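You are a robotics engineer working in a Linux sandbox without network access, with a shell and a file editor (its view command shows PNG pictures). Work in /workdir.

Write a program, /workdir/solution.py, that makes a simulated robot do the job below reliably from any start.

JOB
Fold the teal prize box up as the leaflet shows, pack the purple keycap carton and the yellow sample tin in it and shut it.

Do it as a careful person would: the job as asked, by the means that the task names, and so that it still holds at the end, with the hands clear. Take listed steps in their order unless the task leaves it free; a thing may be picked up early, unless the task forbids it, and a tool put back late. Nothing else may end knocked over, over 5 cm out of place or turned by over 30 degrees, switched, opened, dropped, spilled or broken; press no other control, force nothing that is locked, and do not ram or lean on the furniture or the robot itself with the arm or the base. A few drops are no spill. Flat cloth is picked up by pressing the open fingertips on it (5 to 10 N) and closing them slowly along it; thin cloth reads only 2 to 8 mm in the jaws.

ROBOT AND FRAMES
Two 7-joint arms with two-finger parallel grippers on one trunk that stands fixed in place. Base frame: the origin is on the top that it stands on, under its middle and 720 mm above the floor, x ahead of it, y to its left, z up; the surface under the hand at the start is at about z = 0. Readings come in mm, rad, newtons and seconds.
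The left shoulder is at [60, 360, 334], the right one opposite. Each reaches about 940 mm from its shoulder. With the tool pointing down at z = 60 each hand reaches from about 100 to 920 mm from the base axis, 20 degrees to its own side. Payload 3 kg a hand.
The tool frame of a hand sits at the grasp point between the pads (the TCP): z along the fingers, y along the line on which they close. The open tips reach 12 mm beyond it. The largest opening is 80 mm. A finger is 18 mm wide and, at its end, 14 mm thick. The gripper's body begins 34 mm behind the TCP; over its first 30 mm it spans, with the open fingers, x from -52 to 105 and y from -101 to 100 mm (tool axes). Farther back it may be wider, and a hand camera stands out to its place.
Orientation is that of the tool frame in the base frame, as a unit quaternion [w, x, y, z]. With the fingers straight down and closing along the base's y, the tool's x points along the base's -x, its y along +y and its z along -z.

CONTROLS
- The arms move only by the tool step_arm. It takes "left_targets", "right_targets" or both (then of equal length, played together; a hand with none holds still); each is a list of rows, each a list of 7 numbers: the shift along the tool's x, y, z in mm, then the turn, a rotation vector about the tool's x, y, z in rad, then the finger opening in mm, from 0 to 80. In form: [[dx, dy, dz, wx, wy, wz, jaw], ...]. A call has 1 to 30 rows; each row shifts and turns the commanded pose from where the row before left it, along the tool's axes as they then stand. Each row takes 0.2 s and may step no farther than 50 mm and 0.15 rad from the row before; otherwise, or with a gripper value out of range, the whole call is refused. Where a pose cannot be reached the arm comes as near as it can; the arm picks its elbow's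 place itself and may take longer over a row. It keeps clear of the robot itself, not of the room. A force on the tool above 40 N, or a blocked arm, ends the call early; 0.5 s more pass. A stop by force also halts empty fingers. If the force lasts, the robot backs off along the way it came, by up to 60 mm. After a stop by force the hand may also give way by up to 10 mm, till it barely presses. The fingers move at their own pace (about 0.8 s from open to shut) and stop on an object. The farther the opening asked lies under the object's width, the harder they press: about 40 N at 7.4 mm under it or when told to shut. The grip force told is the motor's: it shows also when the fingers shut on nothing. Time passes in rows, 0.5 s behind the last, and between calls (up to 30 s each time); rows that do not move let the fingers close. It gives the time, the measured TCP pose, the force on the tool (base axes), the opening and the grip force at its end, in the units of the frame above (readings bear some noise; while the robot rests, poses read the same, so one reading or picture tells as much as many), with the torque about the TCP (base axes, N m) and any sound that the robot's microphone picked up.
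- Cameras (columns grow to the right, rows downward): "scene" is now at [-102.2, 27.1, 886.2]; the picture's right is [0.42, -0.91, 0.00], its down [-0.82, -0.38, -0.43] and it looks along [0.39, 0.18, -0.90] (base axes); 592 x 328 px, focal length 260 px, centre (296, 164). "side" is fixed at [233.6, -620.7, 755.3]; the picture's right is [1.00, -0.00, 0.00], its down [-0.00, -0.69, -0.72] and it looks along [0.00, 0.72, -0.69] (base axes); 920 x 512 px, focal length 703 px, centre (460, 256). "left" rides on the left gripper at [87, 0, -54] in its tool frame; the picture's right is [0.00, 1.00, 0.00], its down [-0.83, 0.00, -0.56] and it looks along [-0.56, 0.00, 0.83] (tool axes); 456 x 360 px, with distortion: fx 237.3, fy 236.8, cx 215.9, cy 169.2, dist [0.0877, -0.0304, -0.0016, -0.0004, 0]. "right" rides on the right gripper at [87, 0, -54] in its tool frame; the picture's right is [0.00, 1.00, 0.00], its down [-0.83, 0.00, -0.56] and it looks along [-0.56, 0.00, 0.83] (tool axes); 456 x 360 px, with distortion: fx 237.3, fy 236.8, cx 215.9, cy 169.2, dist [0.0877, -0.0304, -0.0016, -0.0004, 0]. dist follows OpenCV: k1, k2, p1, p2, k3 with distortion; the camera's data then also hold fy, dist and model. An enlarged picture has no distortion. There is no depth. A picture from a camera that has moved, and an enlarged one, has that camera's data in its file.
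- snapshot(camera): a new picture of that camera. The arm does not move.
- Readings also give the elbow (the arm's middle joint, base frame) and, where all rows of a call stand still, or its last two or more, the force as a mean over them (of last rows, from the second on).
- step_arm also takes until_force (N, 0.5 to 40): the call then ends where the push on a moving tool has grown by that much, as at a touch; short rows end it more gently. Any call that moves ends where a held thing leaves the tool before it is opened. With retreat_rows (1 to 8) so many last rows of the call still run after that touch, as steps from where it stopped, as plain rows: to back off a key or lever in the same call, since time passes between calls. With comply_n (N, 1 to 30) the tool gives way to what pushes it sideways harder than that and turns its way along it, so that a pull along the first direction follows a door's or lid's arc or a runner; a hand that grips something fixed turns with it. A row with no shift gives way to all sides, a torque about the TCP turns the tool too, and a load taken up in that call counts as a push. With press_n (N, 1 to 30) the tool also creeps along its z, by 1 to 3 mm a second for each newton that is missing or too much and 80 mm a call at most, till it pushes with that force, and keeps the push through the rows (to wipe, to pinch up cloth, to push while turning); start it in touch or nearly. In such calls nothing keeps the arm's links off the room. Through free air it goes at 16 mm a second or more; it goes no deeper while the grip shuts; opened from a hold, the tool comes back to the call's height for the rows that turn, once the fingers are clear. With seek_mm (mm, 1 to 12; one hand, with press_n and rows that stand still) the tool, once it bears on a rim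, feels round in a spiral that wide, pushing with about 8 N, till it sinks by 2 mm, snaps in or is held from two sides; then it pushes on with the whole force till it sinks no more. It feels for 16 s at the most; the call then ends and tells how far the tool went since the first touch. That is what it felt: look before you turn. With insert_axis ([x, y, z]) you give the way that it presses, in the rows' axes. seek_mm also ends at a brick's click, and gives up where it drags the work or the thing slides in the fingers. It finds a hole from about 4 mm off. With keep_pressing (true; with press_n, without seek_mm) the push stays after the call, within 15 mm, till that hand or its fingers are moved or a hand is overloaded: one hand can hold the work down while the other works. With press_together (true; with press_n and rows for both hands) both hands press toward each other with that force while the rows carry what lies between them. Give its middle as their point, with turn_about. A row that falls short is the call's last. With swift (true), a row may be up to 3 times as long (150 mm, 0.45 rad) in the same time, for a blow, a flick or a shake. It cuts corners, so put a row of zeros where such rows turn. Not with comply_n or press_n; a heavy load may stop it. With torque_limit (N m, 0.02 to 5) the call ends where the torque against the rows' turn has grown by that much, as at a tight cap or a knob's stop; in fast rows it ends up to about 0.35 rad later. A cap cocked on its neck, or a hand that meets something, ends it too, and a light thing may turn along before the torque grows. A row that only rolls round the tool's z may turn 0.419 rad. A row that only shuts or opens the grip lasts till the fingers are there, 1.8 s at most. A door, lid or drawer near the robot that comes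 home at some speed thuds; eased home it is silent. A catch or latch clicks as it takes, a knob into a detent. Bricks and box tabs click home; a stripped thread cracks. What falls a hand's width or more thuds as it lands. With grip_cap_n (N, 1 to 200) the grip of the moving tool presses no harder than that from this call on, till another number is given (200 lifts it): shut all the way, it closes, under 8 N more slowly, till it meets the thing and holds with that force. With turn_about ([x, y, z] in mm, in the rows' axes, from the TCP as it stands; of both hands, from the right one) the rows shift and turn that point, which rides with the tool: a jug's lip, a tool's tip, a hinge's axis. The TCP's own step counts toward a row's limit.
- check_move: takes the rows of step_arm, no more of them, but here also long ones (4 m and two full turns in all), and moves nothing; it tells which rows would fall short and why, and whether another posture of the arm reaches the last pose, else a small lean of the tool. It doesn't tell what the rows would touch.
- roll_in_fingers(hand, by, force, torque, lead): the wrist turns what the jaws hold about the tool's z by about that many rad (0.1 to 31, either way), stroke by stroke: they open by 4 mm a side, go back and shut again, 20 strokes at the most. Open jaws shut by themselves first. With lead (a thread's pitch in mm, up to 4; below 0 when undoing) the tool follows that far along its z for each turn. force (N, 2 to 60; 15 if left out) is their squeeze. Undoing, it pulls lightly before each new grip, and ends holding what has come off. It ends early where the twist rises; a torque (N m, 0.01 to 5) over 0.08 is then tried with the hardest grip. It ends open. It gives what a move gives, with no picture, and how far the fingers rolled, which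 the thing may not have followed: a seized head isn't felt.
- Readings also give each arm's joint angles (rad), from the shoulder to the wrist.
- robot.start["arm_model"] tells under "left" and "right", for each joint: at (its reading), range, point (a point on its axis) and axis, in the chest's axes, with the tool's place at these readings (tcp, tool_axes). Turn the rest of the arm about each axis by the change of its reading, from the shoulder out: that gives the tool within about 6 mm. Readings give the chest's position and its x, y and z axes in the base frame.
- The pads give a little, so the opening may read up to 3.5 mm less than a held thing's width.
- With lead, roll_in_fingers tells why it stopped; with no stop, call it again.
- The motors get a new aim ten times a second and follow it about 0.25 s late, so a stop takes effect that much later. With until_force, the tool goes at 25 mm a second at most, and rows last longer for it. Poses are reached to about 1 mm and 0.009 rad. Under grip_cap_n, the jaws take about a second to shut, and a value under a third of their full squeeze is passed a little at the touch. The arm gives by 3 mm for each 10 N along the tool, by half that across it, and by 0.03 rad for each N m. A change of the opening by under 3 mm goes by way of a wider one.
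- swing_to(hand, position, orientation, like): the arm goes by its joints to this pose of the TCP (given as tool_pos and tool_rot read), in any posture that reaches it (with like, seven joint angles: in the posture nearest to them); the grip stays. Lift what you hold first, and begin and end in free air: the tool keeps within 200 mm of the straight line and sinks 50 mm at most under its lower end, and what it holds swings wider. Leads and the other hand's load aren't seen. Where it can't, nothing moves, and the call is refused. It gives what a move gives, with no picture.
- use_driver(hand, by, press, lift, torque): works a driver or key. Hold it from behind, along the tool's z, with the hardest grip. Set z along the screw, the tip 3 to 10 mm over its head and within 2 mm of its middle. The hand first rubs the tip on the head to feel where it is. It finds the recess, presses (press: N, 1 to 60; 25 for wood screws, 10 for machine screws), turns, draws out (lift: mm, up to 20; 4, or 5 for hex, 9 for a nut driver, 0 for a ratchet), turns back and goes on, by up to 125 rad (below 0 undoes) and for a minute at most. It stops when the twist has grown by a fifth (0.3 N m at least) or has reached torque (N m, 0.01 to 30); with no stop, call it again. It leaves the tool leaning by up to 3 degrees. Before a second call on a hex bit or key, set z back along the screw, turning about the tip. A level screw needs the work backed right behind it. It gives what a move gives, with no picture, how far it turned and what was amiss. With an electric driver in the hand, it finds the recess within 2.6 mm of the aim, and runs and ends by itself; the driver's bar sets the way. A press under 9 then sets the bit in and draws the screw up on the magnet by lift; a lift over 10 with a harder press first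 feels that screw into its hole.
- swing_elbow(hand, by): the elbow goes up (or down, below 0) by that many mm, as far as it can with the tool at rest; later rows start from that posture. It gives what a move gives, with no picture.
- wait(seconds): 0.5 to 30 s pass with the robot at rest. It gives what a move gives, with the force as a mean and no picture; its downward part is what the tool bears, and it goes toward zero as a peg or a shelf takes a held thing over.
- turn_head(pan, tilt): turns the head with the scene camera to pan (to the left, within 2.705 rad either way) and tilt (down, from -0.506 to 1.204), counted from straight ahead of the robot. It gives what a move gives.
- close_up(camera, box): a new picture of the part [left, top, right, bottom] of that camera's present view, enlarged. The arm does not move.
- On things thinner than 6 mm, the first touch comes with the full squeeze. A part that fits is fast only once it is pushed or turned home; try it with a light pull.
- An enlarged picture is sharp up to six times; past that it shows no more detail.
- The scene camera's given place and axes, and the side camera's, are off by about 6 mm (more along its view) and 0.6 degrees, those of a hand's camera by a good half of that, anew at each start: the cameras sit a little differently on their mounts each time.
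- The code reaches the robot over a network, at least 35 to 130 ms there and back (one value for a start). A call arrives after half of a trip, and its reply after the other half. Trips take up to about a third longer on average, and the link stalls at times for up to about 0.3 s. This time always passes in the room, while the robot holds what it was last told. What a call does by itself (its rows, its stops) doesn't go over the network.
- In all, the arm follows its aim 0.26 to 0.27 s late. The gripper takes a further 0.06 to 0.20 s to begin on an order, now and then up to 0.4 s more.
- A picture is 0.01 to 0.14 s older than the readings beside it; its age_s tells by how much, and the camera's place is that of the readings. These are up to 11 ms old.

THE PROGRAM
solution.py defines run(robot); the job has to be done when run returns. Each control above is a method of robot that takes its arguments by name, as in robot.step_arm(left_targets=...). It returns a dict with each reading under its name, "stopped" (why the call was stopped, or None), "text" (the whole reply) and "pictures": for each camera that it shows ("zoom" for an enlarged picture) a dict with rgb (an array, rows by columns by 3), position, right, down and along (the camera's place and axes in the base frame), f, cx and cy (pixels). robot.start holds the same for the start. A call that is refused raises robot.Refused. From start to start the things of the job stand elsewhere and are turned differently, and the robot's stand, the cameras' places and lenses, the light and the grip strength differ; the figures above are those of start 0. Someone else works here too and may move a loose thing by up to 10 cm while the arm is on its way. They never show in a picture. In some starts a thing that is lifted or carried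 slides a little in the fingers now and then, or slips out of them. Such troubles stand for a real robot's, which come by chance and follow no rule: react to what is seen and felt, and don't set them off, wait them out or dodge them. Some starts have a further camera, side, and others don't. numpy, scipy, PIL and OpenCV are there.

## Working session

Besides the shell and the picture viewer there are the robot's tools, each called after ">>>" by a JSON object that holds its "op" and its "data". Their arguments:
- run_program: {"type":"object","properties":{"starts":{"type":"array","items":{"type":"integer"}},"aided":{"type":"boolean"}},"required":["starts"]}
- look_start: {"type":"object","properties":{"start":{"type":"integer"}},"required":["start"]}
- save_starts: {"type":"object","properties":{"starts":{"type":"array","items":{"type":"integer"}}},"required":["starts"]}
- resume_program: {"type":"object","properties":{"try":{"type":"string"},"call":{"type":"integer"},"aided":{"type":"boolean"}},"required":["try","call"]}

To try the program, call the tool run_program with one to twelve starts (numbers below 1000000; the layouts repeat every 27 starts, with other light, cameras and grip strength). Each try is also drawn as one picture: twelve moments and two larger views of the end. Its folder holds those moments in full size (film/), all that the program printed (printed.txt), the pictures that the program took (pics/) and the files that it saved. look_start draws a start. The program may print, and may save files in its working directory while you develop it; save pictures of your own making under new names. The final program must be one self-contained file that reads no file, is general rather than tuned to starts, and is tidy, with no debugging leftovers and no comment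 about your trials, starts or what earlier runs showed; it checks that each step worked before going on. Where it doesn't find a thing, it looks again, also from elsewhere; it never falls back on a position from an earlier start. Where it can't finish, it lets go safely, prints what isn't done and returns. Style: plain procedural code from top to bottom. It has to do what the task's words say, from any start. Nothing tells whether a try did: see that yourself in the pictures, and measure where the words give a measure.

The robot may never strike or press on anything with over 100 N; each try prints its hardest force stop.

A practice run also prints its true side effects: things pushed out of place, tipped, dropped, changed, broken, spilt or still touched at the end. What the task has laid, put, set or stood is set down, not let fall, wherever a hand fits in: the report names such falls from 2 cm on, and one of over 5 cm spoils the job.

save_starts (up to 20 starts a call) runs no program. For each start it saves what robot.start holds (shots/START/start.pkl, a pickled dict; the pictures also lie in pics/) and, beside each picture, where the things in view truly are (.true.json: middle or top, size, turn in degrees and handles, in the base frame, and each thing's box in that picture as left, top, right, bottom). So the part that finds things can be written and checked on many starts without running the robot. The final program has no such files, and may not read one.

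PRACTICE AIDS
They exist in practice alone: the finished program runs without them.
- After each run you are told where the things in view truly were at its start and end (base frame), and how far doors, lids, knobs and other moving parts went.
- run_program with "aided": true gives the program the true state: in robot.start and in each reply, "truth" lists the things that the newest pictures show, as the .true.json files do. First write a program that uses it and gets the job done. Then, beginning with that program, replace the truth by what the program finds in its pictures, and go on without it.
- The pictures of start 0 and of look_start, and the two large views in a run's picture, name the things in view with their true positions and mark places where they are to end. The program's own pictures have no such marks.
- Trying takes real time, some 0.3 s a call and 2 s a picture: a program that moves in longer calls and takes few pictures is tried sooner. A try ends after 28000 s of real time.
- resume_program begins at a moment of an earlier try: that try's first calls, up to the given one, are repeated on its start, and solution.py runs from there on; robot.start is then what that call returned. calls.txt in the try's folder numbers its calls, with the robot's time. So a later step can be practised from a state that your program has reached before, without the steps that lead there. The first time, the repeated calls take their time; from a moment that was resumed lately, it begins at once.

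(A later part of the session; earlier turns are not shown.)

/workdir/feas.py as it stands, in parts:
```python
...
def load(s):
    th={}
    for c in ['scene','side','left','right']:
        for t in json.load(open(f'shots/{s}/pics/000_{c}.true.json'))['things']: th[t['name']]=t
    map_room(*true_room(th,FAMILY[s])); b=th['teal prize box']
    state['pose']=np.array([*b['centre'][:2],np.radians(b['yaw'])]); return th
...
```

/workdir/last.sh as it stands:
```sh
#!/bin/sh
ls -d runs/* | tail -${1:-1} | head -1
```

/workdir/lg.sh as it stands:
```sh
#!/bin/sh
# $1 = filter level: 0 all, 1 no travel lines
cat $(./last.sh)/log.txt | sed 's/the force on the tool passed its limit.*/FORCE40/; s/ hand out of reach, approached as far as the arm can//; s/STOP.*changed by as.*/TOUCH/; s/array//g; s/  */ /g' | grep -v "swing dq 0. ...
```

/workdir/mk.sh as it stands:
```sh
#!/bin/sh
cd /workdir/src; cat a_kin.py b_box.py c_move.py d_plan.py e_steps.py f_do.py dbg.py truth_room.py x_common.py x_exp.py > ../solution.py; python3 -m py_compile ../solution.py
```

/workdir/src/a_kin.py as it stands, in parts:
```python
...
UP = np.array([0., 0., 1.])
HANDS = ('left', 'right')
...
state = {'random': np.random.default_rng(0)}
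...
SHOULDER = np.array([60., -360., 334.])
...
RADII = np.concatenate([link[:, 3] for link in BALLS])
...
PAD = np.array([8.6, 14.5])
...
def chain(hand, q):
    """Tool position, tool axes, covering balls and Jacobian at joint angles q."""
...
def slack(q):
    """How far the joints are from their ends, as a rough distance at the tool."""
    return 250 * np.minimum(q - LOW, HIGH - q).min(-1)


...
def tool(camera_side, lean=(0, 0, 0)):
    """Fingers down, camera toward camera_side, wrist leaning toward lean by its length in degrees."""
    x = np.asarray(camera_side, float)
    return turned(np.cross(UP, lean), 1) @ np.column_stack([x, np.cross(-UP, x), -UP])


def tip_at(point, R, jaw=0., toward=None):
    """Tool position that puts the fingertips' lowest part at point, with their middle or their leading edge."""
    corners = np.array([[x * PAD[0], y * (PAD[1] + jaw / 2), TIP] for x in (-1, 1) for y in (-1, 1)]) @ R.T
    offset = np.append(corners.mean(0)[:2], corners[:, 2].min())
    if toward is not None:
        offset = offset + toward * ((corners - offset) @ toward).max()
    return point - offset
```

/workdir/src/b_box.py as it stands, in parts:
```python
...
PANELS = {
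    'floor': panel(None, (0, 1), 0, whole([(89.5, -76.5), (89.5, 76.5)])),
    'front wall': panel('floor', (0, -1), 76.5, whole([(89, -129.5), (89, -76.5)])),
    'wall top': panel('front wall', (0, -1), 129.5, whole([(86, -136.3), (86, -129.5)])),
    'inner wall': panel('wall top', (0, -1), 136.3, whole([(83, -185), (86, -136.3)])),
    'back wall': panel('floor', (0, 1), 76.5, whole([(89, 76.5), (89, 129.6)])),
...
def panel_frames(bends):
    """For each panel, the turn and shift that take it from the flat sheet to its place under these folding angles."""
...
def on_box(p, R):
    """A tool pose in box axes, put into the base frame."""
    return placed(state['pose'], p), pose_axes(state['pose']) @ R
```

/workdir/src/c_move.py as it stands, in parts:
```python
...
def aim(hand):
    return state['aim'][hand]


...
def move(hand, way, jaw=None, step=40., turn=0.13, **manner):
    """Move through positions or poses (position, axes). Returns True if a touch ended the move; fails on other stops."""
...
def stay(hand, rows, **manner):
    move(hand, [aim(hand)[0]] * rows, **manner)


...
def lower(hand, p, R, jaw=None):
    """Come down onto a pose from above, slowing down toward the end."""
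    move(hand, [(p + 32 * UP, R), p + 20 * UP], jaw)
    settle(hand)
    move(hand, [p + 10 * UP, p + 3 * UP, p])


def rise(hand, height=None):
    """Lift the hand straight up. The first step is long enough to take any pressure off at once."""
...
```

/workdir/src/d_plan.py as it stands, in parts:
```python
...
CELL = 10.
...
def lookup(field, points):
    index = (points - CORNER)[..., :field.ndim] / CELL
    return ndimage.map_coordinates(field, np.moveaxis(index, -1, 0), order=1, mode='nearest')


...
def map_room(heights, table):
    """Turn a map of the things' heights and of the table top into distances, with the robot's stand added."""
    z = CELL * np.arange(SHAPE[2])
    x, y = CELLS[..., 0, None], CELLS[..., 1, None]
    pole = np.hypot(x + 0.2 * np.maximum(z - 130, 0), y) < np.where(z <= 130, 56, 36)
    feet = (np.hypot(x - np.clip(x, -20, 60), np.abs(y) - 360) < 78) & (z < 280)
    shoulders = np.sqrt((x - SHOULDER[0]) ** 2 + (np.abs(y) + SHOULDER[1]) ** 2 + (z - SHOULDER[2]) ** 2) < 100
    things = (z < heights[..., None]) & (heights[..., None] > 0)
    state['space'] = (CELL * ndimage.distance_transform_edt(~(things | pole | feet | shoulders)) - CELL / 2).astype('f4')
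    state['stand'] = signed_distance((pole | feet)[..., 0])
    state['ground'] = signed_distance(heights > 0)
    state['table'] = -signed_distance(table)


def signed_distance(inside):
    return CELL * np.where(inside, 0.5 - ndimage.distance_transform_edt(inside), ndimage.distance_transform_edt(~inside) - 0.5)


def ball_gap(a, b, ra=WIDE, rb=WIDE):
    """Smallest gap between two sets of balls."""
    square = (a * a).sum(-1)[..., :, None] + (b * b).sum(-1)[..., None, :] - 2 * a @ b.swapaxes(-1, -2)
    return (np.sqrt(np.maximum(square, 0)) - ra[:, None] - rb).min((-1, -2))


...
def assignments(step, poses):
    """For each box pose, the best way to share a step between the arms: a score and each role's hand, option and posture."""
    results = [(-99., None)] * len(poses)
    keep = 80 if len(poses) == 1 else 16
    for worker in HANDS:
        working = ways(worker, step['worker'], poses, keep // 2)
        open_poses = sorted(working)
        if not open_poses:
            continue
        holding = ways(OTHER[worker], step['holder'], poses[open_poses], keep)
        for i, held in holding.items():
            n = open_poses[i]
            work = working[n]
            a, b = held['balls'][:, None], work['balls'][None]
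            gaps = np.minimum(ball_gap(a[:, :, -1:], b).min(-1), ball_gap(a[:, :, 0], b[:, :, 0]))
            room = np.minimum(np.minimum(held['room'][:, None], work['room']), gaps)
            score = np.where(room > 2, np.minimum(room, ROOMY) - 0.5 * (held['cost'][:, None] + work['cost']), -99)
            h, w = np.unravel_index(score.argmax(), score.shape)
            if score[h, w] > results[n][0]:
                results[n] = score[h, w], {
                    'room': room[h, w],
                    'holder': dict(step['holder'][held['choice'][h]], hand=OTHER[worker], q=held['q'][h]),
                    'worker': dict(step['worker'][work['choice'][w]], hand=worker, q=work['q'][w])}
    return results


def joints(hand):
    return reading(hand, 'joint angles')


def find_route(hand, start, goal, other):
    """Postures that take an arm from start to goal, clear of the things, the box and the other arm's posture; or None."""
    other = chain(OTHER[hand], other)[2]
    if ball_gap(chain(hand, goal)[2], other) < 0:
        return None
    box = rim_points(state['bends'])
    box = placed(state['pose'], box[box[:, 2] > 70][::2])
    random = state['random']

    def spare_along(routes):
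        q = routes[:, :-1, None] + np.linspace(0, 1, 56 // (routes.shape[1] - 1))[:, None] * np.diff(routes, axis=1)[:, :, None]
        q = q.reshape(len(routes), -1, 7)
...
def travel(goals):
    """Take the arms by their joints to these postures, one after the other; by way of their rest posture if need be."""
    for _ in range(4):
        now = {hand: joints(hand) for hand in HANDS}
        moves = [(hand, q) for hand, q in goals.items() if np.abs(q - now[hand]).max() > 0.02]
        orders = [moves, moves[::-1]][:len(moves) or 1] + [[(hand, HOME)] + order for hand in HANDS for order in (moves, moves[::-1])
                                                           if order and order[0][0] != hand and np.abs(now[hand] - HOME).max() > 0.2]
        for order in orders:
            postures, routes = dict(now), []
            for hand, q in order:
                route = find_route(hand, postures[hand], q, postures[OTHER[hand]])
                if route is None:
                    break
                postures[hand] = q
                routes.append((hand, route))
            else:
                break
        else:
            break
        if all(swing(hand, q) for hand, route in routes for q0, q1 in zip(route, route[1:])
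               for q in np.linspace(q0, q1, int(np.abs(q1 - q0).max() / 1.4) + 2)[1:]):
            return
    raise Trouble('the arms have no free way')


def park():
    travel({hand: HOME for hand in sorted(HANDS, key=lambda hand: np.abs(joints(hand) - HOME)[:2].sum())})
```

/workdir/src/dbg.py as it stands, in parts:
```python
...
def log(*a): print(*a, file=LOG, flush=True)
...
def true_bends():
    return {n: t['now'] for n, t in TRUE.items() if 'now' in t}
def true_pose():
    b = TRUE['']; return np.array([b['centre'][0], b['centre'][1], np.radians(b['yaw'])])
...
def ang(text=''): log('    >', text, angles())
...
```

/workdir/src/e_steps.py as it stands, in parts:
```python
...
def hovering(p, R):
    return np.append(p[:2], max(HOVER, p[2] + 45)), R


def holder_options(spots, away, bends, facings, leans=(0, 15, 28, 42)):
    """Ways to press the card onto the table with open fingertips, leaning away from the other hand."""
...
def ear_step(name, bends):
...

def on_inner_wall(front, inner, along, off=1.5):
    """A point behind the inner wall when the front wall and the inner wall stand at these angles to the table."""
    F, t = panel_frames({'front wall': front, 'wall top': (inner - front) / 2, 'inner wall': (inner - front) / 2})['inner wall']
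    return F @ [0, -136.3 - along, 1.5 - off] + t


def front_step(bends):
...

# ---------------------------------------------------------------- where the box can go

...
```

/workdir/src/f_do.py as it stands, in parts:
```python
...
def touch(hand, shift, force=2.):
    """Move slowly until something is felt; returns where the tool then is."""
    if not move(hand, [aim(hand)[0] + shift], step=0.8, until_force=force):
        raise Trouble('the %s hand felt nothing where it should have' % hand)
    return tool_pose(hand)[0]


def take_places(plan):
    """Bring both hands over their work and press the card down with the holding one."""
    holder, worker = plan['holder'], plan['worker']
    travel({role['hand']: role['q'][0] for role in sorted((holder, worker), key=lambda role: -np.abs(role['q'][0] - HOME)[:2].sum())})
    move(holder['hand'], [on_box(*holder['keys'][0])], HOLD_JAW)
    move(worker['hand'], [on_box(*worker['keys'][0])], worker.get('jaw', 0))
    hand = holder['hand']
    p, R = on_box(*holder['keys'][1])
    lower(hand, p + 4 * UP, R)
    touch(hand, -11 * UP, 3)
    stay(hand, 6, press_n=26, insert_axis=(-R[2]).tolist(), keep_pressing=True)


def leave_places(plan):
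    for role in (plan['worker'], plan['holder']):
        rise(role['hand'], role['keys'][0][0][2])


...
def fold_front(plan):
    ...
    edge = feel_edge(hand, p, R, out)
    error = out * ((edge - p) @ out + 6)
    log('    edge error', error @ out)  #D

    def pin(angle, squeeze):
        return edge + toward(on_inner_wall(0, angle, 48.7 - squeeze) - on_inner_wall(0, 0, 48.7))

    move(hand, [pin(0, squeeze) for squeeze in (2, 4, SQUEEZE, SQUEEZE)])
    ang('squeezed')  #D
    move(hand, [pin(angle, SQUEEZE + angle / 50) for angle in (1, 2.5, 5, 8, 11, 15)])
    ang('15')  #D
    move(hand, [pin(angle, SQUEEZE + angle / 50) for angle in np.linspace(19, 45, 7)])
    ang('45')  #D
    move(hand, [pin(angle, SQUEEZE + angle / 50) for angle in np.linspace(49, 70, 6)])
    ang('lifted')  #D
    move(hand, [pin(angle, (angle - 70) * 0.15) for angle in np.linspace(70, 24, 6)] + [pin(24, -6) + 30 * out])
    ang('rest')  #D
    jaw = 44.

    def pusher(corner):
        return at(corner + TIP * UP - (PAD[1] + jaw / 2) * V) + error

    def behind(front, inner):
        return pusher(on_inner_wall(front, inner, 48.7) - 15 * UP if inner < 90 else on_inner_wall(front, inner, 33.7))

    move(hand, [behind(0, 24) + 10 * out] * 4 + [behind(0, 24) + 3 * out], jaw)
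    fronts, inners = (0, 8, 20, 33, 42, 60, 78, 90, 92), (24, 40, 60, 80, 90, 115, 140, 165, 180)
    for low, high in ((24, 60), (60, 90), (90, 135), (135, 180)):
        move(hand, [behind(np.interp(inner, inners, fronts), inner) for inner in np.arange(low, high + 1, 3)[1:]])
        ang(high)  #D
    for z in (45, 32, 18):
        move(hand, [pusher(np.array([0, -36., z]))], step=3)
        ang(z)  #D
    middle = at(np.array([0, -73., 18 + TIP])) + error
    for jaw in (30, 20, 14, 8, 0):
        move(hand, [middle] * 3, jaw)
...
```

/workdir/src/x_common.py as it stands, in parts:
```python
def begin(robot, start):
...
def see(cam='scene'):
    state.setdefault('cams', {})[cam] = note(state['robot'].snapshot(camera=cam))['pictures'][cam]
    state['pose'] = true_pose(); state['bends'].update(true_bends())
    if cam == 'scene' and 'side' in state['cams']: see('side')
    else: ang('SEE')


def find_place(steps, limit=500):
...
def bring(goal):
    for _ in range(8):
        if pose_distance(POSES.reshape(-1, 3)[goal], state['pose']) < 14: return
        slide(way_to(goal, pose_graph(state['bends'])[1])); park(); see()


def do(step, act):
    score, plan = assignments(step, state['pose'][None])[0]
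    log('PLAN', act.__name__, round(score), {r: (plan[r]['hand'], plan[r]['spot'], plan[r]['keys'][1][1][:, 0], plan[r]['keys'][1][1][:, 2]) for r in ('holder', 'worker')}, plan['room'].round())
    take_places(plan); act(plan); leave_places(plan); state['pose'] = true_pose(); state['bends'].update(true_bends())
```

```bash
cd /workdir && ./lg.sh 1 300 | sed 's/right hand//g; s/would fall short//g'
```

```text
 t11 r swing dq 0.11 e [-0.4 0.1 -0.5] 
-70 40 cam 4  : row 4 (row 4: the arm would meet the robot's body; short by 112.0 mm and 0.0 rad; no clear posture reaches the last pose from here)
-70 40 box 4  : row 4 (row 4: the arm would meet the other arm; short by 75.0 mm and 0.0 rad; no clear posture reaches the last pose from here)
-70 40 palm 3  : row 3 (row 3: the arm would meet the robot's body; short by 105.0 mm and 0.0 rad; no clear posture reaches the last pose from here)
-70 85 cam 4  : row 4 (row 4: the arm would meet the robot's body; short by 108.0 mm and 0.0 rad; no clear posture reaches the last pose from here)
-70 85 box 4  : row 4 (row 4: the arm would meet the other arm; short by 93.0 mm and 0.0 rad; no clear posture reaches the last pose from here)
-70 85 palm 3  : row 3 (row 3: the arm would meet the robot's body; short by 105.0 mm and 0.0 rad; no clear posture reaches the last pose from here)
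-70 130 cam 4  : row 4 (row 4: the arm would meet the other arm; short by 95.0 mm and 0.0 rad; no clear posture reaches the last pose from here)
-70 130 box 4  : row 4 (row 4: the arm would meet the other arm; short by 98.0 mm and 0.0 rad; no clear posture reaches the last pose from here)
-70 130 palm 3  : row 3 (row 3: the arm would meet the other arm; short by 96.0 mm and 0.0 rad; no clear posture reaches the last pose from here)
-40 40 cam 5  : row 4, 5 (row 4: joint 2, 7 at its end (1 is at the shoulder); short by 79.0 mm and 0.052 rad; no clear posture reaches the last pose from here)
-40 40 box 3  : row 3 (row 3: the arm would meet the other arm; short by 69.0 mm and 0.0 rad; no clear posture reaches the last pose from here)
-40 40 palm 3  : row 3 (row 3: the arm would meet the robot's body; short by 106.0 mm and 0.0 rad; no clear posture reaches the last pose from here)
-40 85 cam 5  : row 4, 5 (row 4: joint 2, 7 at its end (1 is at the shoulder); short by 34.0 mm and 0.052 rad; no clear posture reaches the last pose from here)
-40 85 box 3  : row 3 (row 3: the arm would meet the other arm; short by 83.0 mm and 0.0 rad; no clear posture reaches the last pose from here)
-40 85 palm 3  : row 3 (row 3: the arm would meet the robot's body; short by 106.0 mm and 0.0 rad; no clear posture reaches the last pose from here)
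-40 130 cam 5  : row 5 (row 5: the arm would meet the other arm; short by 86.0 mm and 0.0 rad; no clear posture reaches the last pose from here)
-40 130 box 3  : row 3 (row 3: the arm would meet the other arm; short by 90.0 mm and 0.0 rad; no clear posture reaches the last pose from here)
-40 130 palm 3  : row 3 (row 3: the arm would meet the other arm; short by 90.0 mm and 0.0 rad; no clear posture reaches the last pose from here)
```

```bash
cd /workdir && python3 - <<'E'
s=open('src/d_plan.py').read()
a=s.index("    pole = np.hypot"); b=s.index("    state['ground']")
s=s[:a]+'''    pole = np.hypot(x + 0.2 * np.maximum(z - 130, 0), y) < np.where(z <= 130, 44, 28)
    feet = np.hypot(x - np.clip(x, -20, 60), np.abs(y) - 360)
    shoulders = np.sqrt((x - SHOULDER[0]) ** 2 + (np.abs(y) + SHOULDER[1]) ** 2 + (z - SHOULDER[2]) ** 2) < 100
    solid = ((z < heights[..., None]) & (heights[..., None] > 0)) | pole | shoulders | (feet < np.where(z < 180, 105, 78)) & (z < 280)
    state['space'] = (CELL * ndimage.distance_transform_edt(~solid) - CELL / 2).astype('f4')
    state['stand'] = signed_distance(((np.hypot(x, y) < 56) | (feet < 78))[..., 0])
'''+s[b:]
open('src/d_plan.py','w').write(s)
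E
cat > src/x_exp.py <<'E'


def run(robot):
    begin(robot, 23)
    state['bends'] = {'right side': 81, 'left side': 82, 'front wall': 4}
    see(); see('side')
    b = state['bends']
    todo = ['right front ear', 'left front ear', 'right back ear', 'left back ear']
    while todo:
        n = max(todo, key=lambda n: assignments(ear_step(n, b), state['pose'][None])[0][0])
        step = ear_step(n, b)
        if assignments(step, state['pose'][None])[0][0] < 8: bring(find_place([step]))
        do(step, fold_ear); todo.remove(n)
    park(); see()
    step = front_step(b)
    if assignments(step, state['pose'][None])[0][0] < 8: bring(find_place([step]))
    do(step, fold_front)
    park(); see()
E
./mk.sh
```

```text
(no output)
```

>>> {"op": "resume_program", "data": {"try": "029_start23", "call": 275, "aided": true}}

```text
start 23: the program crashed; ended at 706 s after 57 calls; force stops 0; side effects: none; picture: runs/037_start23/film.png
truly, at the start (base frame, mm): teal prize box middle [121.0, 161.0, 2.0], turned -83.0 degrees; purple keycap carton middle [94.0, 625.0, 16.0], turned -34.0 degrees; teal prize box inside top [122.0, 161.0, 3.0], turned -83.0 degrees; yellow sample tin middle [162.0, 579.0, 16.0], turned -34.0 degrees; prizes board middle [121.0, 593.0, 4.0], turned -34.0 degrees; leaflet middle [648.0, 267.0, 133.0], turned -90.0 degrees; teal prize box right lid wing middle [336.0, 80.0, 2.0], turned to 0.0 degrees (shut 90.0, open 0.0); teal prize box lid flap middle [413.0, 195.0, 2.0], turned to -0.0 degrees (shut 90.0, open 0.0); orange t-shirt middle [358.0, 668.0, 28.0]; teal t-shirt middle [606.0, -289.0, 28.0]; teal prize box lid middle [321.0, 184.0, 2.0], turned to -0.0 degrees (shut 90.0, open 0.0); folded purple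 t-shirt middle [370.0, -281.0, 31.0], turned -89.0 degrees; teal prize box right back ear middle [236.0, 57.0, 2.0], turned to 0.0 degrees (shut 90.0, open 0.0); folded purple t-shirt middle [364.0, -276.0, 10.0], turned -91.0 degrees
truly, at the end (base frame, mm): teal prize box middle [304.0, 47.0, 2.0], turned 50.0 degrees; purple keycap carton middle [94.0, 625.0, 16.0], turned -34.0 degrees; teal prize box inside top [303.0, 49.0, 3.0], turned 50.0 degrees; yellow sample tin middle [162.0, 579.0, 16.0], turned -34.0 degrees; teal prize box right back ear middle [287.0, 187.0, 27.0], turned to -0.8 degrees (shut 90.0, open 0.0); teal prize box right side middle [365.0, 121.0, 27.0], turned to 76.0 degrees (shut 90.0, open 0.0); teal prize box right lid wing middle [214.0, 259.0, 2.0], turned to 0.1 degrees (shut 90.0, open 0.0); teal prize box back wall middle [225.0, 114.0, 2.0], turned to -0.1 degrees (shut 90.0, open 0.0); teal prize box lid middle [149.0, 176.0, 2.0], turned to 0.1 degrees (shut 90.0, open 0.0); teal prize box left back ear middle [203.0, 45.0, 34.0], turned to 84.4 degrees (shut 90.0, open 0.0); teal prize box right front ear middle [406.0, 50.0, 34.0], turned to 83.5 degrees (shut 90.0, open 0.0); teal prize box left side middle [243.0, -26.0, 28.0], turned to 78.1 degrees (shut 90.0, open 0.0); teal prize box lid flap middle [78.0, 236.0, 2.0], turned to 0.1 degrees (shut 90.0, open 0.0); teal prize box left lid wing middle [79.0, 98.0, 2.0], turned to 0.2 degrees (shut 90.0, open 0.0); teal prize box front wall middle [383.0, -19.0, 4.0], turned to 5.3 degrees (shut 90.0, open 0.0); teal prize box wall top middle [406.0, -38.0, 7.0], turned to -0.7 degrees (shut 90.0, open 0.0)
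truly, parts that move: teal prize box right lid wing turns from 90 (shut) to 0 (open) degrees: 0 at the start, 0 to 0.1 on the way, 0.1 at the end; teal prize box lid flap turns from 90 (shut) to 0 (open) degrees: -0 at the start, -0 to 0.1 on the way, 0.1 at the end; teal prize box lid turns from 90 (shut) to 0 (open) degrees: -0 at the start, -0.2 to 0.2 on the way, 0.1 at the end; teal prize box right back ear turns from 90 (shut) to 0 (open) degrees: 0 at the start, -0.8 to 0 on the way, -0.8 at the end; teal prize box inner wall turns from 90 (shut) to 0 (open) degrees: -0.9 at the start, -0.9 to 0.8 on the way, 0.5 at the end; teal prize box wall top turns from 90 (shut) to 0 (open) degrees: -1.2 at the start, -1.2 to -0.5 on the way, -0.7 at the end; teal prize box right front ear turns from 90 (shut) to 0 (open) degrees: -4.4 at the start, -4.4 to 143.4 on the way, 83.5 at the end; teal prize box left front ear turns from 90 (shut) to 0 (open) degrees: -7.2 at the start, -7.2 to -7.1 on the way, -7.1 at the end
Traceback (most recent call last):
  File "solution.py", line 1033, in run
    do(step, fold_ear); todo.remove(n)
    ~~^^^^^^^^^^^^^^^^
  File "solution.py", line 1020, in do
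    take_places(plan); act(plan); leave_places(plan); state['pose'] = true_pose(); state['bends'].update(true_bends())
    ~~~~~~~~~~~^^^^^^
  File "solution.py", line 717, in take_places
    travel({role['hand']: role['q'][0] for role in sorted((holder, worker), key=lambda role: -np.abs(role['q'][0] - HOME)[:2].sum())})
    ~~~~~~^^^^^^^^^^^^^^^^^^^^^^^^^^^^^^^^^^^^^^^^^^^^^^^^^^^^^^^^^^^^^^^^^^^^^^^^^^^^^^^^^^^^^^^^^^^^^^^^^^^^^^^^^^^^^^^^^^^^^^^^^^^^
  File "solution.py", line 507, in travel
    raise Trouble('the arms have no free way')
<run_path>.Trouble: the arms have no free way
```

```bash
cd /workdir; ./lg.sh 1 200 | grep -v '> \(50\|100\|forked\|peak\)' | tail -n +3
```

```text
PLAN fold_ear 22 {'holder': ('right', ([ 0., 200., 0.]), ([ 0., -1., 0.]), ([ 0., 0., -1.])), 'worker': ('left', ([0., 0., 0.]), ([0., 1., 0.]), ([-0.1, 0. , -1. ]))} 32.0
 t594 r swing dq 0.16 e [ 0.2 0.3 -0.2] 
 t608 r [ 0.8 199.6 14.9] e [ 0.8 -0.4 0. ] F [-6.6 -5.2 26. ] j 75.5 
 > done FW=6 IW=-1 LBE=-7 LFE=-7 LS=82 RBE=-1 RFE=84 RS=76 WT=-1 @[[304, 47, 2], 50, 0]
PLAN fold_ear 21 {'holder': ('right', ([ -0., -150., -0.]), ([ 0., -1., 0.]), ([ 0., 0., -1.])), 'worker': ('left', ([0., 0., 0.]), ([0., 1., 0.]), ([ 0.1, 0. , -1. ]))} 25.0
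 t658 r [ -0. -149.5 15. ] e [-0. 0.5 0. ] F [-8.3 -0.1 25.6] j 76.4 
 > done BW=-1 FW=1 IW=1 LBE=84 LFE=-7 LS=78 RBE=-1 RFE=84 RS=76 WT=-1 @[[304, 47, 2], 50, 1]
PLAN fold_ear 11 {'holder': ('left', ([ -0., -150., -0.]), ([0. , 0.9, 0.5]), ([ 0. , 0.5, -0.9])), 'worker': ('right', ([0., 0., 0.]), ([0., 1., 0.]), ([-0.1, 0. , -1. ]))} 14.0
 REFUSED swing right [1.81, 0.63, -0.66, 1.93, 0.55, 0.89, 1.53] [-0.543, -0.298, -0.009, 2.199, 0.0, 1.248, -0.499] it found no way there; nothing moved
 REFUSED swing right [1.81, 0.63, -0.66, 1.93, 0.55, 0.89, 1.53] [-0.543, -0.298, -0.009, 2.199, 0.0, 1.248, -0.499] it found no way there; nothing moved
 REFUSED swing right [1.81, 0.63, -0.66, 1.93, 0.55, 0.89, 1.53] [-0.543, -0.298, -0.009, 2.199, 0.0, 1.248, -0.499] it found no way there; nothing moved
 REFUSED swing right [1.81, 0.63, -0.66, 1.93, 0.55, 0.89, 1.53] [-0.543, -0.298, -0.009, 2.199, 0.0, 1.248, -0.499] it found no way there; nothing moved
```

```bash
cd /workdir && cat > tmp/t2.py <<'E'
import sys; sys.argv=['x']
exec(open('feas.py').read().split("if __name__")[0])
load(23)
import re
t=open('runs/037_start23/full.txt').read()
L=np.array(eval(re.findall(r'left_joint angles: (.*)',t)[-1]));R=np.array(eval(re.findall(r'right_joint angles: (.*)',t)[-1]))
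print(R.round(2).tolist())
b=chain('left',L)[2]
for q in np.linspace(R,[1.81, 0.63, -0.66, 1.93, 0.55, 0.89, 1.53],9):
    a=chain('right',q)[2]; g=lookup(state['space'],a)-RADII; g[:5]=999
    print(a[-1],ball_gap(a,b).round(),g.min().round(),g.argmin(),a[g.argmin()],slack(q).round())
E
python3 tmp/t2.py; grep -h REFUSED runs/0[0-2]*/log.txt | head
```

```text
[1.83, 0.49, -0.7, 1.93, 0.42, 1.0, 1.62]
[277.1 192.5 176.7] 22.0 61.0 15 [177.6 191.9 393.7] 115.0
[276.5 193.5 168.2] 17.0 57.0 15 [177.  193.7 385.2] 118.0
[276.  194.2 159.6] 13.0 54.0 15 [176.4 195.4 376.6] 121.0
[275.5 194.8 151. ] 9.0 51.0 15 [175.8 196.9 367.9] 123.0
[275.2 195.1 142.3] 5.0 49.0 15 [175.3 198.2 359.1] 126.0
[274.9 195.3 133.6] 3.0 47.0 15 [174.9 199.4 350.3] 129.0
[274.7 195.3 124.8] 1.0 45.0 15 [174.6 200.5 341.5] 131.0
[274.6 195.  116.1] -0.0 44.0 15 [174.2 201.3 332.6] 134.0
[274.6 194.6 107.3] -0.0 42.0 7 [   3.7 -100.2  531.3] 137.0
```

```bash
cd /workdir && python3 - <<'E'
s=open('src/d_plan.py').read()
s=s.replace("[2], other) < 0:","[2], other) < 6:").replace("np.where(room > 2,","np.where(room > 7,")
s=s.replace("""    for _ in range(4):
        now = {hand: joints(hand) for hand in HANDS}
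        moves = [(hand, q) for hand, q in goals.items() if np.abs(q - now[hand]).max() > 0.02]
""","""    for attempt in range(4):
        now = {hand: joints(hand) for hand in HANDS}
        moves = [(hand, q) for hand, q in goals.items() if np.abs(q - now[hand]).max() > 0.02][::(-1) ** attempt]
""")
open('src/d_plan.py','w').write(s)
s=open('src/x_common.py').read()
a=s.index("def do(")
s=s[:a]+'''def do(step, act):
    for attempt in range(3):
        score, plan = assignments(step, state['pose'][None])[0]
        if score < 12 or attempt:
            bring(find_place([step])); score, plan = assignments(step, state['pose'][None])[0]
        log('PLAN', act.__name__, round(score), {r: (plan[r]['hand'], plan[r]['spot'], plan[r]['keys'][1][1][:, 0], plan[r]['keys'][1][1][:, 2]) for r in ('holder', 'worker')}, plan['room'].round())
        try: take_places(plan)
        except Trouble as why:
            log('TROUBLE', why)
            for hand in HANDS:
                if aim(hand)[0][2] < 100: rise(hand)
            continue
        act(plan); leave_places(plan); state['pose'] = true_pose(); state['bends'].update(true_bends())
        return
'''
open('src/x_common.py','w').write(s)
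s=open('src/x_exp.py').read()
import re
s=re.sub(r" *if assignments\(step.*\n","",s)
open('src/x_exp.py','w').write(s)
E
./mk.sh
```

```text
(no output)
```

>>> {"op": "resume_program", "data": {"try": "029_start23", "call": 275, "aided": true}}

```text
start 23: the program crashed; ended at 894 s after 153 calls; force stops 1, the hardest at 44 N; side effects: prize box inner is still touched; prize box back is still touched; picture: runs/038_start23/film.png
truly, at the start (base frame, mm): teal prize box middle [121.0, 161.0, 2.0], turned -83.0 degrees; purple keycap carton middle [94.0, 625.0, 16.0], turned -34.0 degrees; teal prize box inside top [122.0, 161.0, 3.0], turned -83.0 degrees; yellow sample tin middle [162.0, 579.0, 16.0], turned -34.0 degrees; prizes board middle [121.0, 593.0, 4.0], turned -34.0 degrees; leaflet middle [648.0, 267.0, 133.0], turned -90.0 degrees; teal prize box right lid wing middle [336.0, 80.0, 2.0], turned to 0.0 degrees (shut 90.0, open 0.0); teal prize box lid flap middle [413.0, 195.0, 2.0], turned to -0.0 degrees (shut 90.0, open 0.0); orange t-shirt middle [358.0, 668.0, 28.0]; teal t-shirt middle [606.0, -289.0, 28.0]; teal prize box lid middle [321.0, 184.0, 2.0], turned to -0.0 degrees (shut 90.0, open 0.0); folded purple t-shirt middle [370.0, -281.0, 31.0], turned -89.0 degrees; teal prize box right back ear middle [236.0, 57.0, 2.0], turned to 0.0 degrees (shut 90.0, open 0.0); folded purple t-shirt middle [364.0, -276.0, 10.0], turned -91.0 degrees
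truly, at the end (base frame, mm): teal prize box middle [379.0, 40.0, 2.0], turned 60.0 degrees; purple keycap carton middle [94.0, 625.0, 16.0], turned -34.0 degrees; teal prize box inside top [378.0, 41.0, 3.0], turned 60.0 degrees; yellow sample tin middle [162.0, 579.0, 16.0], turned -34.0 degrees; teal prize box back wall middle [290.0, 92.0, 2.0], turned to 0.0 degrees (shut 90.0, open 0.0); teal prize box wall top middle [437.0, 8.0, 56.0], turned to 52.3 degrees (shut 90.0, open 0.0); teal prize box inner wall middle [413.0, 21.0, 65.0], turned to 13.2 degrees (shut 90.0, open 0.0); teal prize box front wall middle [443.0, 4.0, 28.0], turned to 97.9 degrees (shut 90.0, open 0.0); teal prize box left back ear middle [279.0, 19.0, 35.0], turned to 83.7 degrees (shut 90.0, open 0.0); teal prize box right back ear middle [348.0, 138.0, 35.0], turned to 84.5 degrees (shut 90.0, open 0.0); teal prize box right front ear middle [465.0, 78.0, 34.0], turned to 126.9 degrees (shut 90.0, open 0.0); teal prize box left front ear middle [391.0, -52.0, 34.0], turned to 126.9 degrees (shut 90.0, open 0.0); teal prize box lid middle [205.0, 140.0, 2.0], turned to -0.0 degrees (shut 90.0, open 0.0); teal prize box right side middle [427.0, 125.0, 27.0], turned to 73.6 degrees (shut 90.0, open 0.0); teal prize box left side middle [331.0, -44.0, 27.0], turned to 73.5 degrees (shut 90.0, open 0.0); teal prize box left lid wing middle [149.0, 51.0, 2.0], turned to 0.2 degrees (shut 90.0, open 0.0)
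truly, parts that move: teal prize box right lid wing turns from 90 (shut) to 0 (open) degrees: 0 at the start, 0 to 0.2 on the way, 0.2 at the end; teal prize box lid flap turns from 90 (shut) to 0 (open) degrees: -0 at the start, -0 to 0.2 on the way, 0.2 at the end; teal prize box lid turns from 90 (shut) to 0 (open) degrees: -0 at the start, -0.3 to 0.5 on the way, -0 at the end; teal prize box right back ear turns from 90 (shut) to 0 (open) degrees: 0 at the start, -0.8 to 145.2 on the way, 84.5 at the end; teal prize box inner wall turns from 90 (shut) to 0 (open) degrees: -0.9 at the start, -0.9 to 17.4 on the way, 13.2 at the end; teal prize box wall top turns from 90 (shut) to 0 (open) degrees: -1.2 at the start, -1.2 to 52.3 on the way, 52.3 at the end; teal prize box right front ear turns from 90 (shut) to 0 (open) degrees: -4.4 at the start, -4.4 to 144.2 on the way, 126.9 at the end; teal prize box left front ear turns from 90 (shut) to 0 (open) degrees: -7.2 at the start, -7.2 to 146.8 on the way, 126.9 at the end
Traceback (most recent call last):
  File "solution.py", line 1045, in run
    do(step, fold_front)
    ~~^^^^^^^^^^^^^^^^^^
  File "solution.py", line 1029, in do
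    act(plan); leave_places(plan); state['pose'] = true_pose(); state['bends'].update(true_bends())
    ~~~^^^^^^
  File "solution.py", line 902, in fold_front
    move(hand, [pusher(np.array([0, -36., z]))], step=3)
    ~~~~^^^^^^^^^^^^^^^^^^^^^^^^^^^^^^^^^^^^^^^^^^^^^^^^
  File "solution.py", line 259, in move
    raise Trouble('the %s hand was stopped or fell short' % hand)
<run_path>.Trouble: the right hand was stopped or fell short
```

```bash
cd /workdir; ./lg.sh 1 200 | grep -v '> \(50\|100\|forked\|peak\)' | tail -n +10 | sed 's/ LBE=8. LFE=8.//; s/ RBE=8. RFE=8.//'
```

```text
PLACE [400. 40. 50.] 22.0 96.6752416417845 178
SLIDE left left side 5 [400. 40. 50.]
 > pinched FW=6 IW=1 LBE=84 LFE=-7 LS=90 RBE=-1 RFE=84 RS=77 WT=-1 @[[305, 46, 2], 50, 0]
 > let go FW=6 IW=1 LBE=84 LFE=-7 LS=83 RBE=-1 RFE=84 RS=77 WT=-1 @[[401, 40, 2], 50, 0]
 t706 l swing dq 0.29 e [0.1 0.4 0.3] 
 > SEE FW=6 IW=1 LBE=84 LFE=-7 LS=83 RBE=-1 RFE=84 RS=77 WT=-1 @[[401, 40, 2], 50, 0]
PLAN fold_ear 22 {'holder': ('right', ([ -0., -150., -0.]), ([0., 1., 0.]), ([ 0., 0., -1.])), 'worker': ('left', ([0., 0., 0.]), ([ 0., -1., 0.]), ([-0.1, 0. , -1. ]))} 24.0
 t711 r swing dq 0.10 e [ 0.1 -0.6 0.6] 
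 t718 l swing dq 0.11 e [-0. -0.3 -0.2] 
 t720 l swing dq 0.12 e [-0.5 -0.2 0.3] 
 t728 r [ 1.8 -150.3 15. ] e [ 1.8 -0.3 0. ] F [-9.7 1.6 26.9] j 75.3 
 > done BW=-1 FW=0 IW=1 LBE=84 LFE=-7 LS=83 RS=76 WT=-1 @[[402, 40, 2], 50, 1]
PLAN fold_ear 21 {'holder': ('right', ([ 0., 250., 0.]), ([ 0., -1., 0.]), ([ 0., 0., -1.])), 'worker': ('left', ([0., 0., 0.]), ([ 0., -1., 0.]), ([ 0.1, 0. , -1. ]))} 23.0
 t768 l swing dq 0.14 e [-0.2 0.8 0.1] 
 t779 r [ 1.9 250.3 15. ] e [1.9 0.3 0. ] F [-7.8 -3.7 24.8] j 76.6 
 > done FW=5 IW=1 LS=76 RS=76 WT=-1 @[[402, 41, 2], 50, 0]
 > SEE FW=5 IW=1 LS=76 RS=76 WT=-1 @[[402, 41, 2], 50, 0]
PLACE [380. 40. 60.] 21.475 65.4973204664428 166
SLIDE left left side 3 [380. 40. 60.]
 > pinched FW=6 IW=1 LS=90 RS=76 WT=-1 @[[403, 41, 2], 50, 0]
 > let go FW=6 IW=1 LS=84 RS=76 WT=-1 @[[381, 39, 2], 60, 0]
 t840 l swing dq 0.12 e [ 0.2 -0.6 -0.2] 
 > SEE FW=6 IW=1 LS=84 RS=76 WT=-1 @[[381, 39, 2], 60, 0]
PLAN fold_front 21 {'holder': ('left', ([ 0., 116., 0.]), ([0., 1., 0.]), ([ 0., 0., -1.])), 'worker': ('right', ([ -0., -206., -0.]), ([-1., 0., 0.]), ([ 0., 0., -1.]))} 25.0
 t860 l [ -0.2 115. 14.8] e [-0.2 -1. 0. ] F [ 3.7 6.3 28.1] j 75.7 
 edge error 0.09559993546480072
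 t870 r [ -0.6 -198.2 14.9] e [-0.6 -4.1 1.6] F [ 1.1 -8.1 0.9] j 0.3 
 > squeezed FW=7 LS=84 L=0 RS=76 WT=-1 @[[381, 39, 2], 60, 0]
 t872 r [ -0.4 -196.3 26.7] e [-0.4 -3.6 1.5] F [ 3.3 -7.9 1.4] j 0.3 
 > 15 FW=12 IW=1 LS=84 L=0 RS=76 WT=1 @[[381, 39, 2], 60, 0]
 t874 r [ -0.7 -186.8 48.4] e [-0.7 -5.3 2.5] F [ -3.3 -11.1 4.5] j 0.3 
 > 45 FW=14 IW=11 LS=84 L=0 RS=76 WT=12 @[[381, 39, 2], 60, 0]
 t875 r [ 0.6 -167.7 58.7] e [ 0.6 -2. 1.7] F [-3.3 -5.3 3.5] j 0.3 
 > lifted FW=6 IW=17 LS=84 L=0 RS=76 WT=43 @[[381, 39, 2], 60, 0]
 > rest FW=9 IW=5 LS=84 L=0 RS=76 WT=18 @[[381, 39, 2], 60, 0]
 t879 r [ 0.2 -223.2 20.4] e [ 0.2 -2.3 1.8] F [ 0.9 -3.3 1.3] j 43.7 
 t882 r [ -0.3 -193.7 63.5] e [-0.3 0.1 0.9] F [ 0.4 -2.1 0.3] j 44.0 
 > 60 BW=2 FW=22 IW=11 LS=84 L=0 RS=76 WT=33 @[[381, 39, 4], 60, 2]
 > 90 BW=4 FW=35 IW=14 LS=84 L=0 RS=76 WT=42 @[[381, 39, 7], 60, 4]
 > 135 BW=1 FW=84 IW=9 LS=83 L=0 RS=76 WT=30 @[[381, 39, 3], 60, 1]
 t892 r [ 0.1 -74.3 76.1] e [ 0.1 -1.7 3.2] F [-3.3 -4.2 9.4] j 43.6 
 > 180 FW=99 IW=14 LBE=84 LFE=130 LS=74 L=0 RBE=84 RFE=137 RS=75 WT=52 @[[381, 39, 2], 60, 0]
 t894 r [ 1. -73.5 75.8] e [0. 0. 0.] F [-2.9 -0.4 9.6] j 44.3 STOP row 6 (right hand): FORCE40
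```

```bash
cd /workdir && python3 - <<'E'
s=open('src/e_steps.py').read()
a=s.index('def on_inner_wall'); b=s.index('# ---------------------------------------------------------------- where the box')
s=s[:a]+'''def on_inner_wall(front, inner, along):
    """A point on the back of the inner wall when the front wall and the inner wall stand at these angles to the table."""
    F, t = panel_frames({'front wall': front, 'wall top': 0.75 * (inner - front), 'inner wall': 0.25 * (inner - front)})['inner wall']
    return F @ [0, -136.3 - along, 0] + t


def front_step(bends):
    workers, holders = [], []
    for facing in (U, -U):
        R = tool(facing)
        keys = [(tip_at(np.array([0., v, z]), R), R) for v, z in ((-206, 0), (-215, 8), (-125, 75), (-73, 18))]
        workers.append({'keys': [hovering(*keys[0]), *keys, hovering(*keys[-1])], 'spot': -206 * V})
    for option in holder_options([120 * V], V, bends, (V, -V), (0, 8, 16)):
        R = option['keys'][1][1]
        on_ears = tip_at(np.array([0, 77., 51.5 - PAD[0] * abs(R[2, 0])]), R, 80), R
        holders.append(dict(option, keys=[*option['keys'], hovering(*on_ears), on_ears]))
    return {'holder': holders, 'worker': workers}


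'''+s[b:]
open('src/e_steps.py','w').write(s)
s=open('src/f_do.py').read()
a=s.index("    hand = holder['hand']"); b=s.index("def leave_places")
s=s[:a]+'''    hold_down(holder['hand'], *on_box(*holder['keys'][1]))


def hold_down(hand, p, R, force=26):
    lower(hand, p + 4 * UP, R)
    touch(hand, -11 * UP, 4)
    stay(hand, 6, press_n=force, insert_axis=(-R[2]).tolist(), keep_pressing=True)


'''+s[b:]
s=s.replace("""    jaw = 44.

""","""    holder = plan['holder']
    rise(holder['hand'])
    move(holder['hand'], [on_box(*holder['keys'][2])], 80)
    hold_down(holder['hand'], *on_box(*holder['keys'][3]), 15)
    ang('ears held')  #D
    jaw = 44.

""")
s=s.replace("fronts, inners = (0, 8, 20, 33, 42, 60, 78, 90, 92), (24, 40, 60, 80, 90, 115, 140, 165, 180)","fronts, inners = (0, 8, 20, 38, 65, 90, 90), (24, 40, 60, 90, 108, 130, 180)")
s=s.replace("((24, 60), (60, 90), (90, 135), (135, 180))","((24, 60), (60, 90), (90, 111), (111, 132), (132, 156), (156, 180))")
s=s.replace("""    ang('squeezed')  #D
""","").replace("""    ang('45')  #D
""","")
open('src/f_do.py','w').write(s)
E
cat > src/x_exp.py <<'E'


def run(robot):
    begin(robot, 23)
    state['bends'] = {'right side': 81, 'left side': 82, 'front wall': 4} | {n: 84 for n in PANELS if 'ear' in n}
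    see(); see('side')
    b = state['bends']
    do(front_step(b), fold_front)
    park(); see()
E
./mk.sh; grep -n snapshot runs/038_start23/calls.txt | tail -3
```

```text
388:388 812.9 s snapshot
401:401 843.0 s snapshot
402:402 843.0 s snapshot
```

>>> {"op": "resume_program", "data": {"try": "038_start23", "call": 402, "aided": true}}

```text
start 23: the program ran to its end; ended at 961 s after 69 calls; force stops 0; side effects: none; picture: runs/039_start23/film.png
truly, at the start (base frame, mm): teal prize box middle [121.0, 161.0, 2.0], turned -83.0 degrees; purple keycap carton middle [94.0, 625.0, 16.0], turned -34.0 degrees; teal prize box inside top [122.0, 161.0, 3.0], turned -83.0 degrees; yellow sample tin middle [162.0, 579.0, 16.0], turned -34.0 degrees; prizes board middle [121.0, 593.0, 4.0], turned -34.0 degrees; leaflet middle [648.0, 267.0, 133.0], turned -90.0 degrees; teal prize box right lid wing middle [336.0, 80.0, 2.0], turned to 0.0 degrees (shut 90.0, open 0.0); teal prize box lid flap middle [413.0, 195.0, 2.0], turned to -0.0 degrees (shut 90.0, open 0.0); orange t-shirt middle [358.0, 668.0, 28.0]; teal t-shirt middle [606.0, -289.0, 28.0]; teal prize box lid middle [321.0, 184.0, 2.0], turned to -0.0 degrees (shut 90.0, open 0.0); folded purple t-shirt middle [370.0, -281.0, 31.0], turned -89.0 degrees; teal prize box right back ear middle [236.0, 57.0, 2.0], turned to 0.0 degrees (shut 90.0, open 0.0); folded purple t-shirt middle [364.0, -276.0, 10.0], turned -91.0 degrees
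truly, at the end (base frame, mm): teal prize box middle [401.0, 21.0, 2.0], turned 60.0 degrees; purple keycap carton middle [94.0, 625.0, 16.0], turned -34.0 degrees; teal prize box inside top [400.0, 22.0, 3.0], turned 60.0 degrees; yellow sample tin middle [162.0, 579.0, 16.0], turned -34.0 degrees; orange t-shirt middle [358.0, 668.0, 28.0]
truly, parts that move: teal prize box right lid wing turns from 90 (shut) to 0 (open) degrees: 0 at the start, 0 to 0.2 on the way, 0.2 at the end; teal prize box lid flap turns from 90 (shut) to 0 (open) degrees: -0 at the start, -0 to 0.2 on the way, 0.2 at the end; teal prize box lid turns from 90 (shut) to 0 (open) degrees: -0 at the start, -0.8 to 0.8 on the way, -0.8 at the end; teal prize box right back ear turns from 90 (shut) to 0 (open) degrees: 0 at the start, -0.8 to 146.4 on the way, 77.3 at the end; teal prize box inner wall turns from 90 (shut) to 0 (open) degrees: -0.9 at the start, -0.9 to 122.1 on the way, 70.5 at the end; teal prize box wall top turns from 90 (shut) to 0 (open) degrees: -1.2 at the start, -1.2 to 57.2 on the way, 28.1 at the end; teal prize box right front ear turns from 90 (shut) to 0 (open) degrees: -4.4 at the start, -4.4 to 144.2 on the way, 84 at the end; teal prize box left front ear turns from 90 (shut) to 0 (open) degrees: -7.2 at the start, -7.2 to 144.2 on the way, 84.2 at the end
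```

```bash
cd /workdir; ./lg.sh 1 200 | sed 's/ L=0//'; grep -i -h "sound\|click" $(./last.sh)/full.txt
```

```text
 > SEE @[[379, 40, 2], 60, 0]
 > SEE @[[379, 40, 2], 60, 0]
PLACE [400. 20. 60.] 13.047041317953905 36.485714579633516 61
SLIDE left left side 2 [400. 20. 60.]
 > pinched FW=6 IW=0 LBE=84 LFE=84 LS=90 RBE=85 RFE=84 RS=75 WT=-1 @[[379, 41, 2], 60, 0]
 > let go FW=6 IW=0 LBE=84 LFE=84 LS=84 RBE=85 RFE=84 RS=75 WT=-1 @[[400, 20, 2], 60, 0]
 > SEE FW=6 IW=0 LBE=84 LFE=84 LS=84 RBE=85 RFE=84 RS=75 WT=-1 @[[400, 20, 2], 60, 0]
PLAN fold_front 13 {'holder': ('left', ([ 0., 120., 0.]), ([ 0. , 1. , -0.3]), ([ 0. , -0.3, -1. ])), 'worker': ('right', ([ -0., -206., -0.]), ([1., 0., 0.]), ([ 0., 0., -1.]))} 15.0
 t869 r swing dq 0.10 e [ 0.4 0.2 -0.1] 
 t879 l swing dq 0.14 e [0.1 0. 0.3] 
 t888 l [ -0. 123.4 16.9] e [-0. 0.1 0. ] F [ 3.4 2.7 25.7] j 76.2 
 edge error -0.0017721203724194725
 t898 r [ 2.5 -198.7 14.1] e [ 2.5 -4.7 1. ] F [ 0.9 -9.8 1.5] j 0.2 
 t900 r [ 1.8 -196.1 26.3] e [ 1.8 -3.6 0.8] F [-2.1 -8.8 1.5] j 0.2 
 > 15 FW=12 IW=0 LBE=84 LFE=84 LS=84 L=1 RBE=85 RFE=84 RS=75 WT=1 @[[400, 20, 2], 60, 0]
 t902 r [ 2.1 -185.8 49.4] e [ 2.1 -5.1 2.5] F [ -2.3 -10.4 4.1] j 0.2 
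 t904 r [ 2.1 -166.8 59.9] e [ 2.1 -2.6 1.6] F [ 1.1 -4.7 4.9] j 0.2 
 > lifted FW=6 IW=20 LBE=84 LFE=84 LS=84 L=1 RBE=85 RFE=84 RS=75 WT=42 @[[399, 20, 2], 60, 0]
 > rest FW=9 IW=7 LBE=84 LFE=84 LS=84 L=1 RBE=85 RFE=84 RS=75 WT=18 @[[399, 20, 2], 60, 0]
 t912 l [-0.7 79.5 68.7] e [-0.7 -0.8 1.5] F [-1.3 -0.2 5. ] j 79.2 
 t914 l [-1.1 79.3 69. ] e [-1.1 -1.1 0. ] F [-0.1 1.2 2.3] j 79.7 TOUCH
 t915 l [-1. 79. 67.2] e [-1. -1.4 0. ] F [ 0.4 1.9 13.9] j 78.0 
 > ears held FW=9 IW=7 LBE=84 LFE=84 LS=84 RBE=86 RFE=84 RS=80 WT=17 @[[400, 22, 2], 60, 0]
 t917 r [ 2.6 -221.9 20.6] e [ 2.6 -1.4 1.4] F [ 0.5 -2.8 1.1] j 42.9 
 t920 r [ 2.4 -193. 62.9] e [ 2.4 -0.1 -0.6] F [-0.7 -2.8 0.7] j 42.8 
 > 60 FW=17 IW=13 LBE=84 LFE=84 LS=84 RBE=86 RFE=84 RS=80 WT=31 @[[400, 22, 2], 60, 0]
 t923 r [ 2.4 -158.5 87. ] e [ 2.4 -0.8 0.3] F [-1.9 -2.3 0.6] j 42.8 
 > 90 FW=34 IW=17 LBE=84 LFE=84 LS=84 RBE=86 RFE=84 RS=81 WT=39 @[[400, 22, 2], 60, 0]
 > 111 FW=65 IW=14 LBE=84 LFE=85 LS=84 RBE=86 RFE=84 RS=81 WT=34 @[[400, 22, 2], 60, 0]
 t927 r [ 2.6 -88.2 98.6] e [ 2.6 -0.2 0.1] F [0.1 0.5 2.7] j 43.8 
 > 132 FW=85 IW=14 LBE=84 LFE=89 LS=84 RBE=86 RFE=88 RS=81 WT=36 @[[400, 22, 2], 60, 0]
 t929 r [ 3.1 -77.8 87.8] e [ 3.1 -0.1 1.6] F [-1.5 0.8 5.2] j 43.8 
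 > 156 FW=88 IW=18 LBE=84 LFE=90 LS=84 RBE=86 RFE=93 RS=81 WT=48 @[[400, 22, 2], 60, 0]
 t931 r [ 3.2 -72.4 72.7] e [3.2 0.6 1.9] F [-3. 0.6 7.5] j 43.6 
 > 180 FW=89 IW=45 LBE=84 LFE=92 LS=84 RBE=86 RFE=94 RS=81 WT=46 @[[400, 22, 2], 60, 0]
 t933 r [ 3.9 -72.8 63. ] e [ 3.9 -0.3 5.8] F [-6.8 -1.5 18.2] j 43.4 
 > 45 FW=91 IW=84 LBE=84 LFE=96 LS=84 RBE=86 RFE=93 RS=82 WT=33 @[[400, 22, 1], 60, 0]
 t934 r [ 5.4 -71.6 53.3] e [5.4 0.9 9.1] F [-1.2 1.5 22.3] j 44.2 
 > 32 FW=91 IW=98 LBE=84 LFE=92 LS=84 RBE=86 RFE=92 RS=84 WT=34 @[[400, 22, 1], 60, 0]
 t936 r [ 4.3 -68.9 35.6] e [4.3 3.6 5.4] F [ 1.4 4.2 12.4] j 45.0 
 > 18 FW=89 IW=106 LBE=83 LFE=89 LS=85 RBE=86 RFE=89 RS=85 WT=40 @[[401, 22, 1], 60, 0]
 t937 r [ 3.3 -70.4 32.1] e [3.3 2.6 1.9] F [0.9 3.8 4.4] j 30.3 
 > 30 FW=89 IW=108 LBE=78 LFE=90 LS=86 RBE=80 RFE=90 RS=86 WT=45 @[[405, 19, 2], 60, 0]
 t939 r [ 2.7 -72.7 31.3] e [2.7 0.3 1.1] F [ 1.3 -1.3 2.6] j 22.5 
 > 20 FW=90 IW=114 LBE=76 LFE=90 LS=87 RBE=78 RFE=90 RS=87 WT=46 @[[405, 18, 2], 60, 0]
 t941 r [ 2.1 -74.4 31.2] e [ 2.1 -1.4 1. ] F [ 1.3 -4.4 2.1] j 16.4 
 > 14 FW=90 IW=121 LBE=76 LFE=90 LS=87 RBE=78 RFE=90 RS=87 WT=47 @[[405, 18, 2], 59, 0]
 t942 r [ 2.1 -76.4 31.4] e [ 2.1 -3.4 1.2] F [ 1.9 -8.5 1.2] j 11.9 
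 > 8 FW=90 IW=122 LBE=76 LFE=90 LS=88 RBE=78 RFE=90 RS=87 WT=52 @[[404, 18, 2], 59, 0]
 t944 r [ 1.9 -77.3 31.2] e [ 1.9 -4.3 1. ] F [ 1.6 -10.8 2.1] j 9.0 
 > 0 FW=90 IW=122 LBE=77 LFE=90 LS=88 RBE=78 RFE=90 RS=88 WT=57 @[[404, 19, 2], 59, 0]
 t945 r [ 1.7 -71.9 30.7] e [1.7 1.1 0.5] F [0.8 2.2 0.6] j 30.4 
 > done FW=89 IW=112 LBE=77 LFE=90 LS=88 RBE=78 RFE=90 RS=87 WT=44 @[[404, 18, 2], 59, 0]
 > SEE BW=1 FW=52 IW=70 LBE=76 LFE=84 LS=84 L=-1 RBE=77 RFE=84 RS=80 WT=28 @[[401, 21, 2], 60, 0]
```

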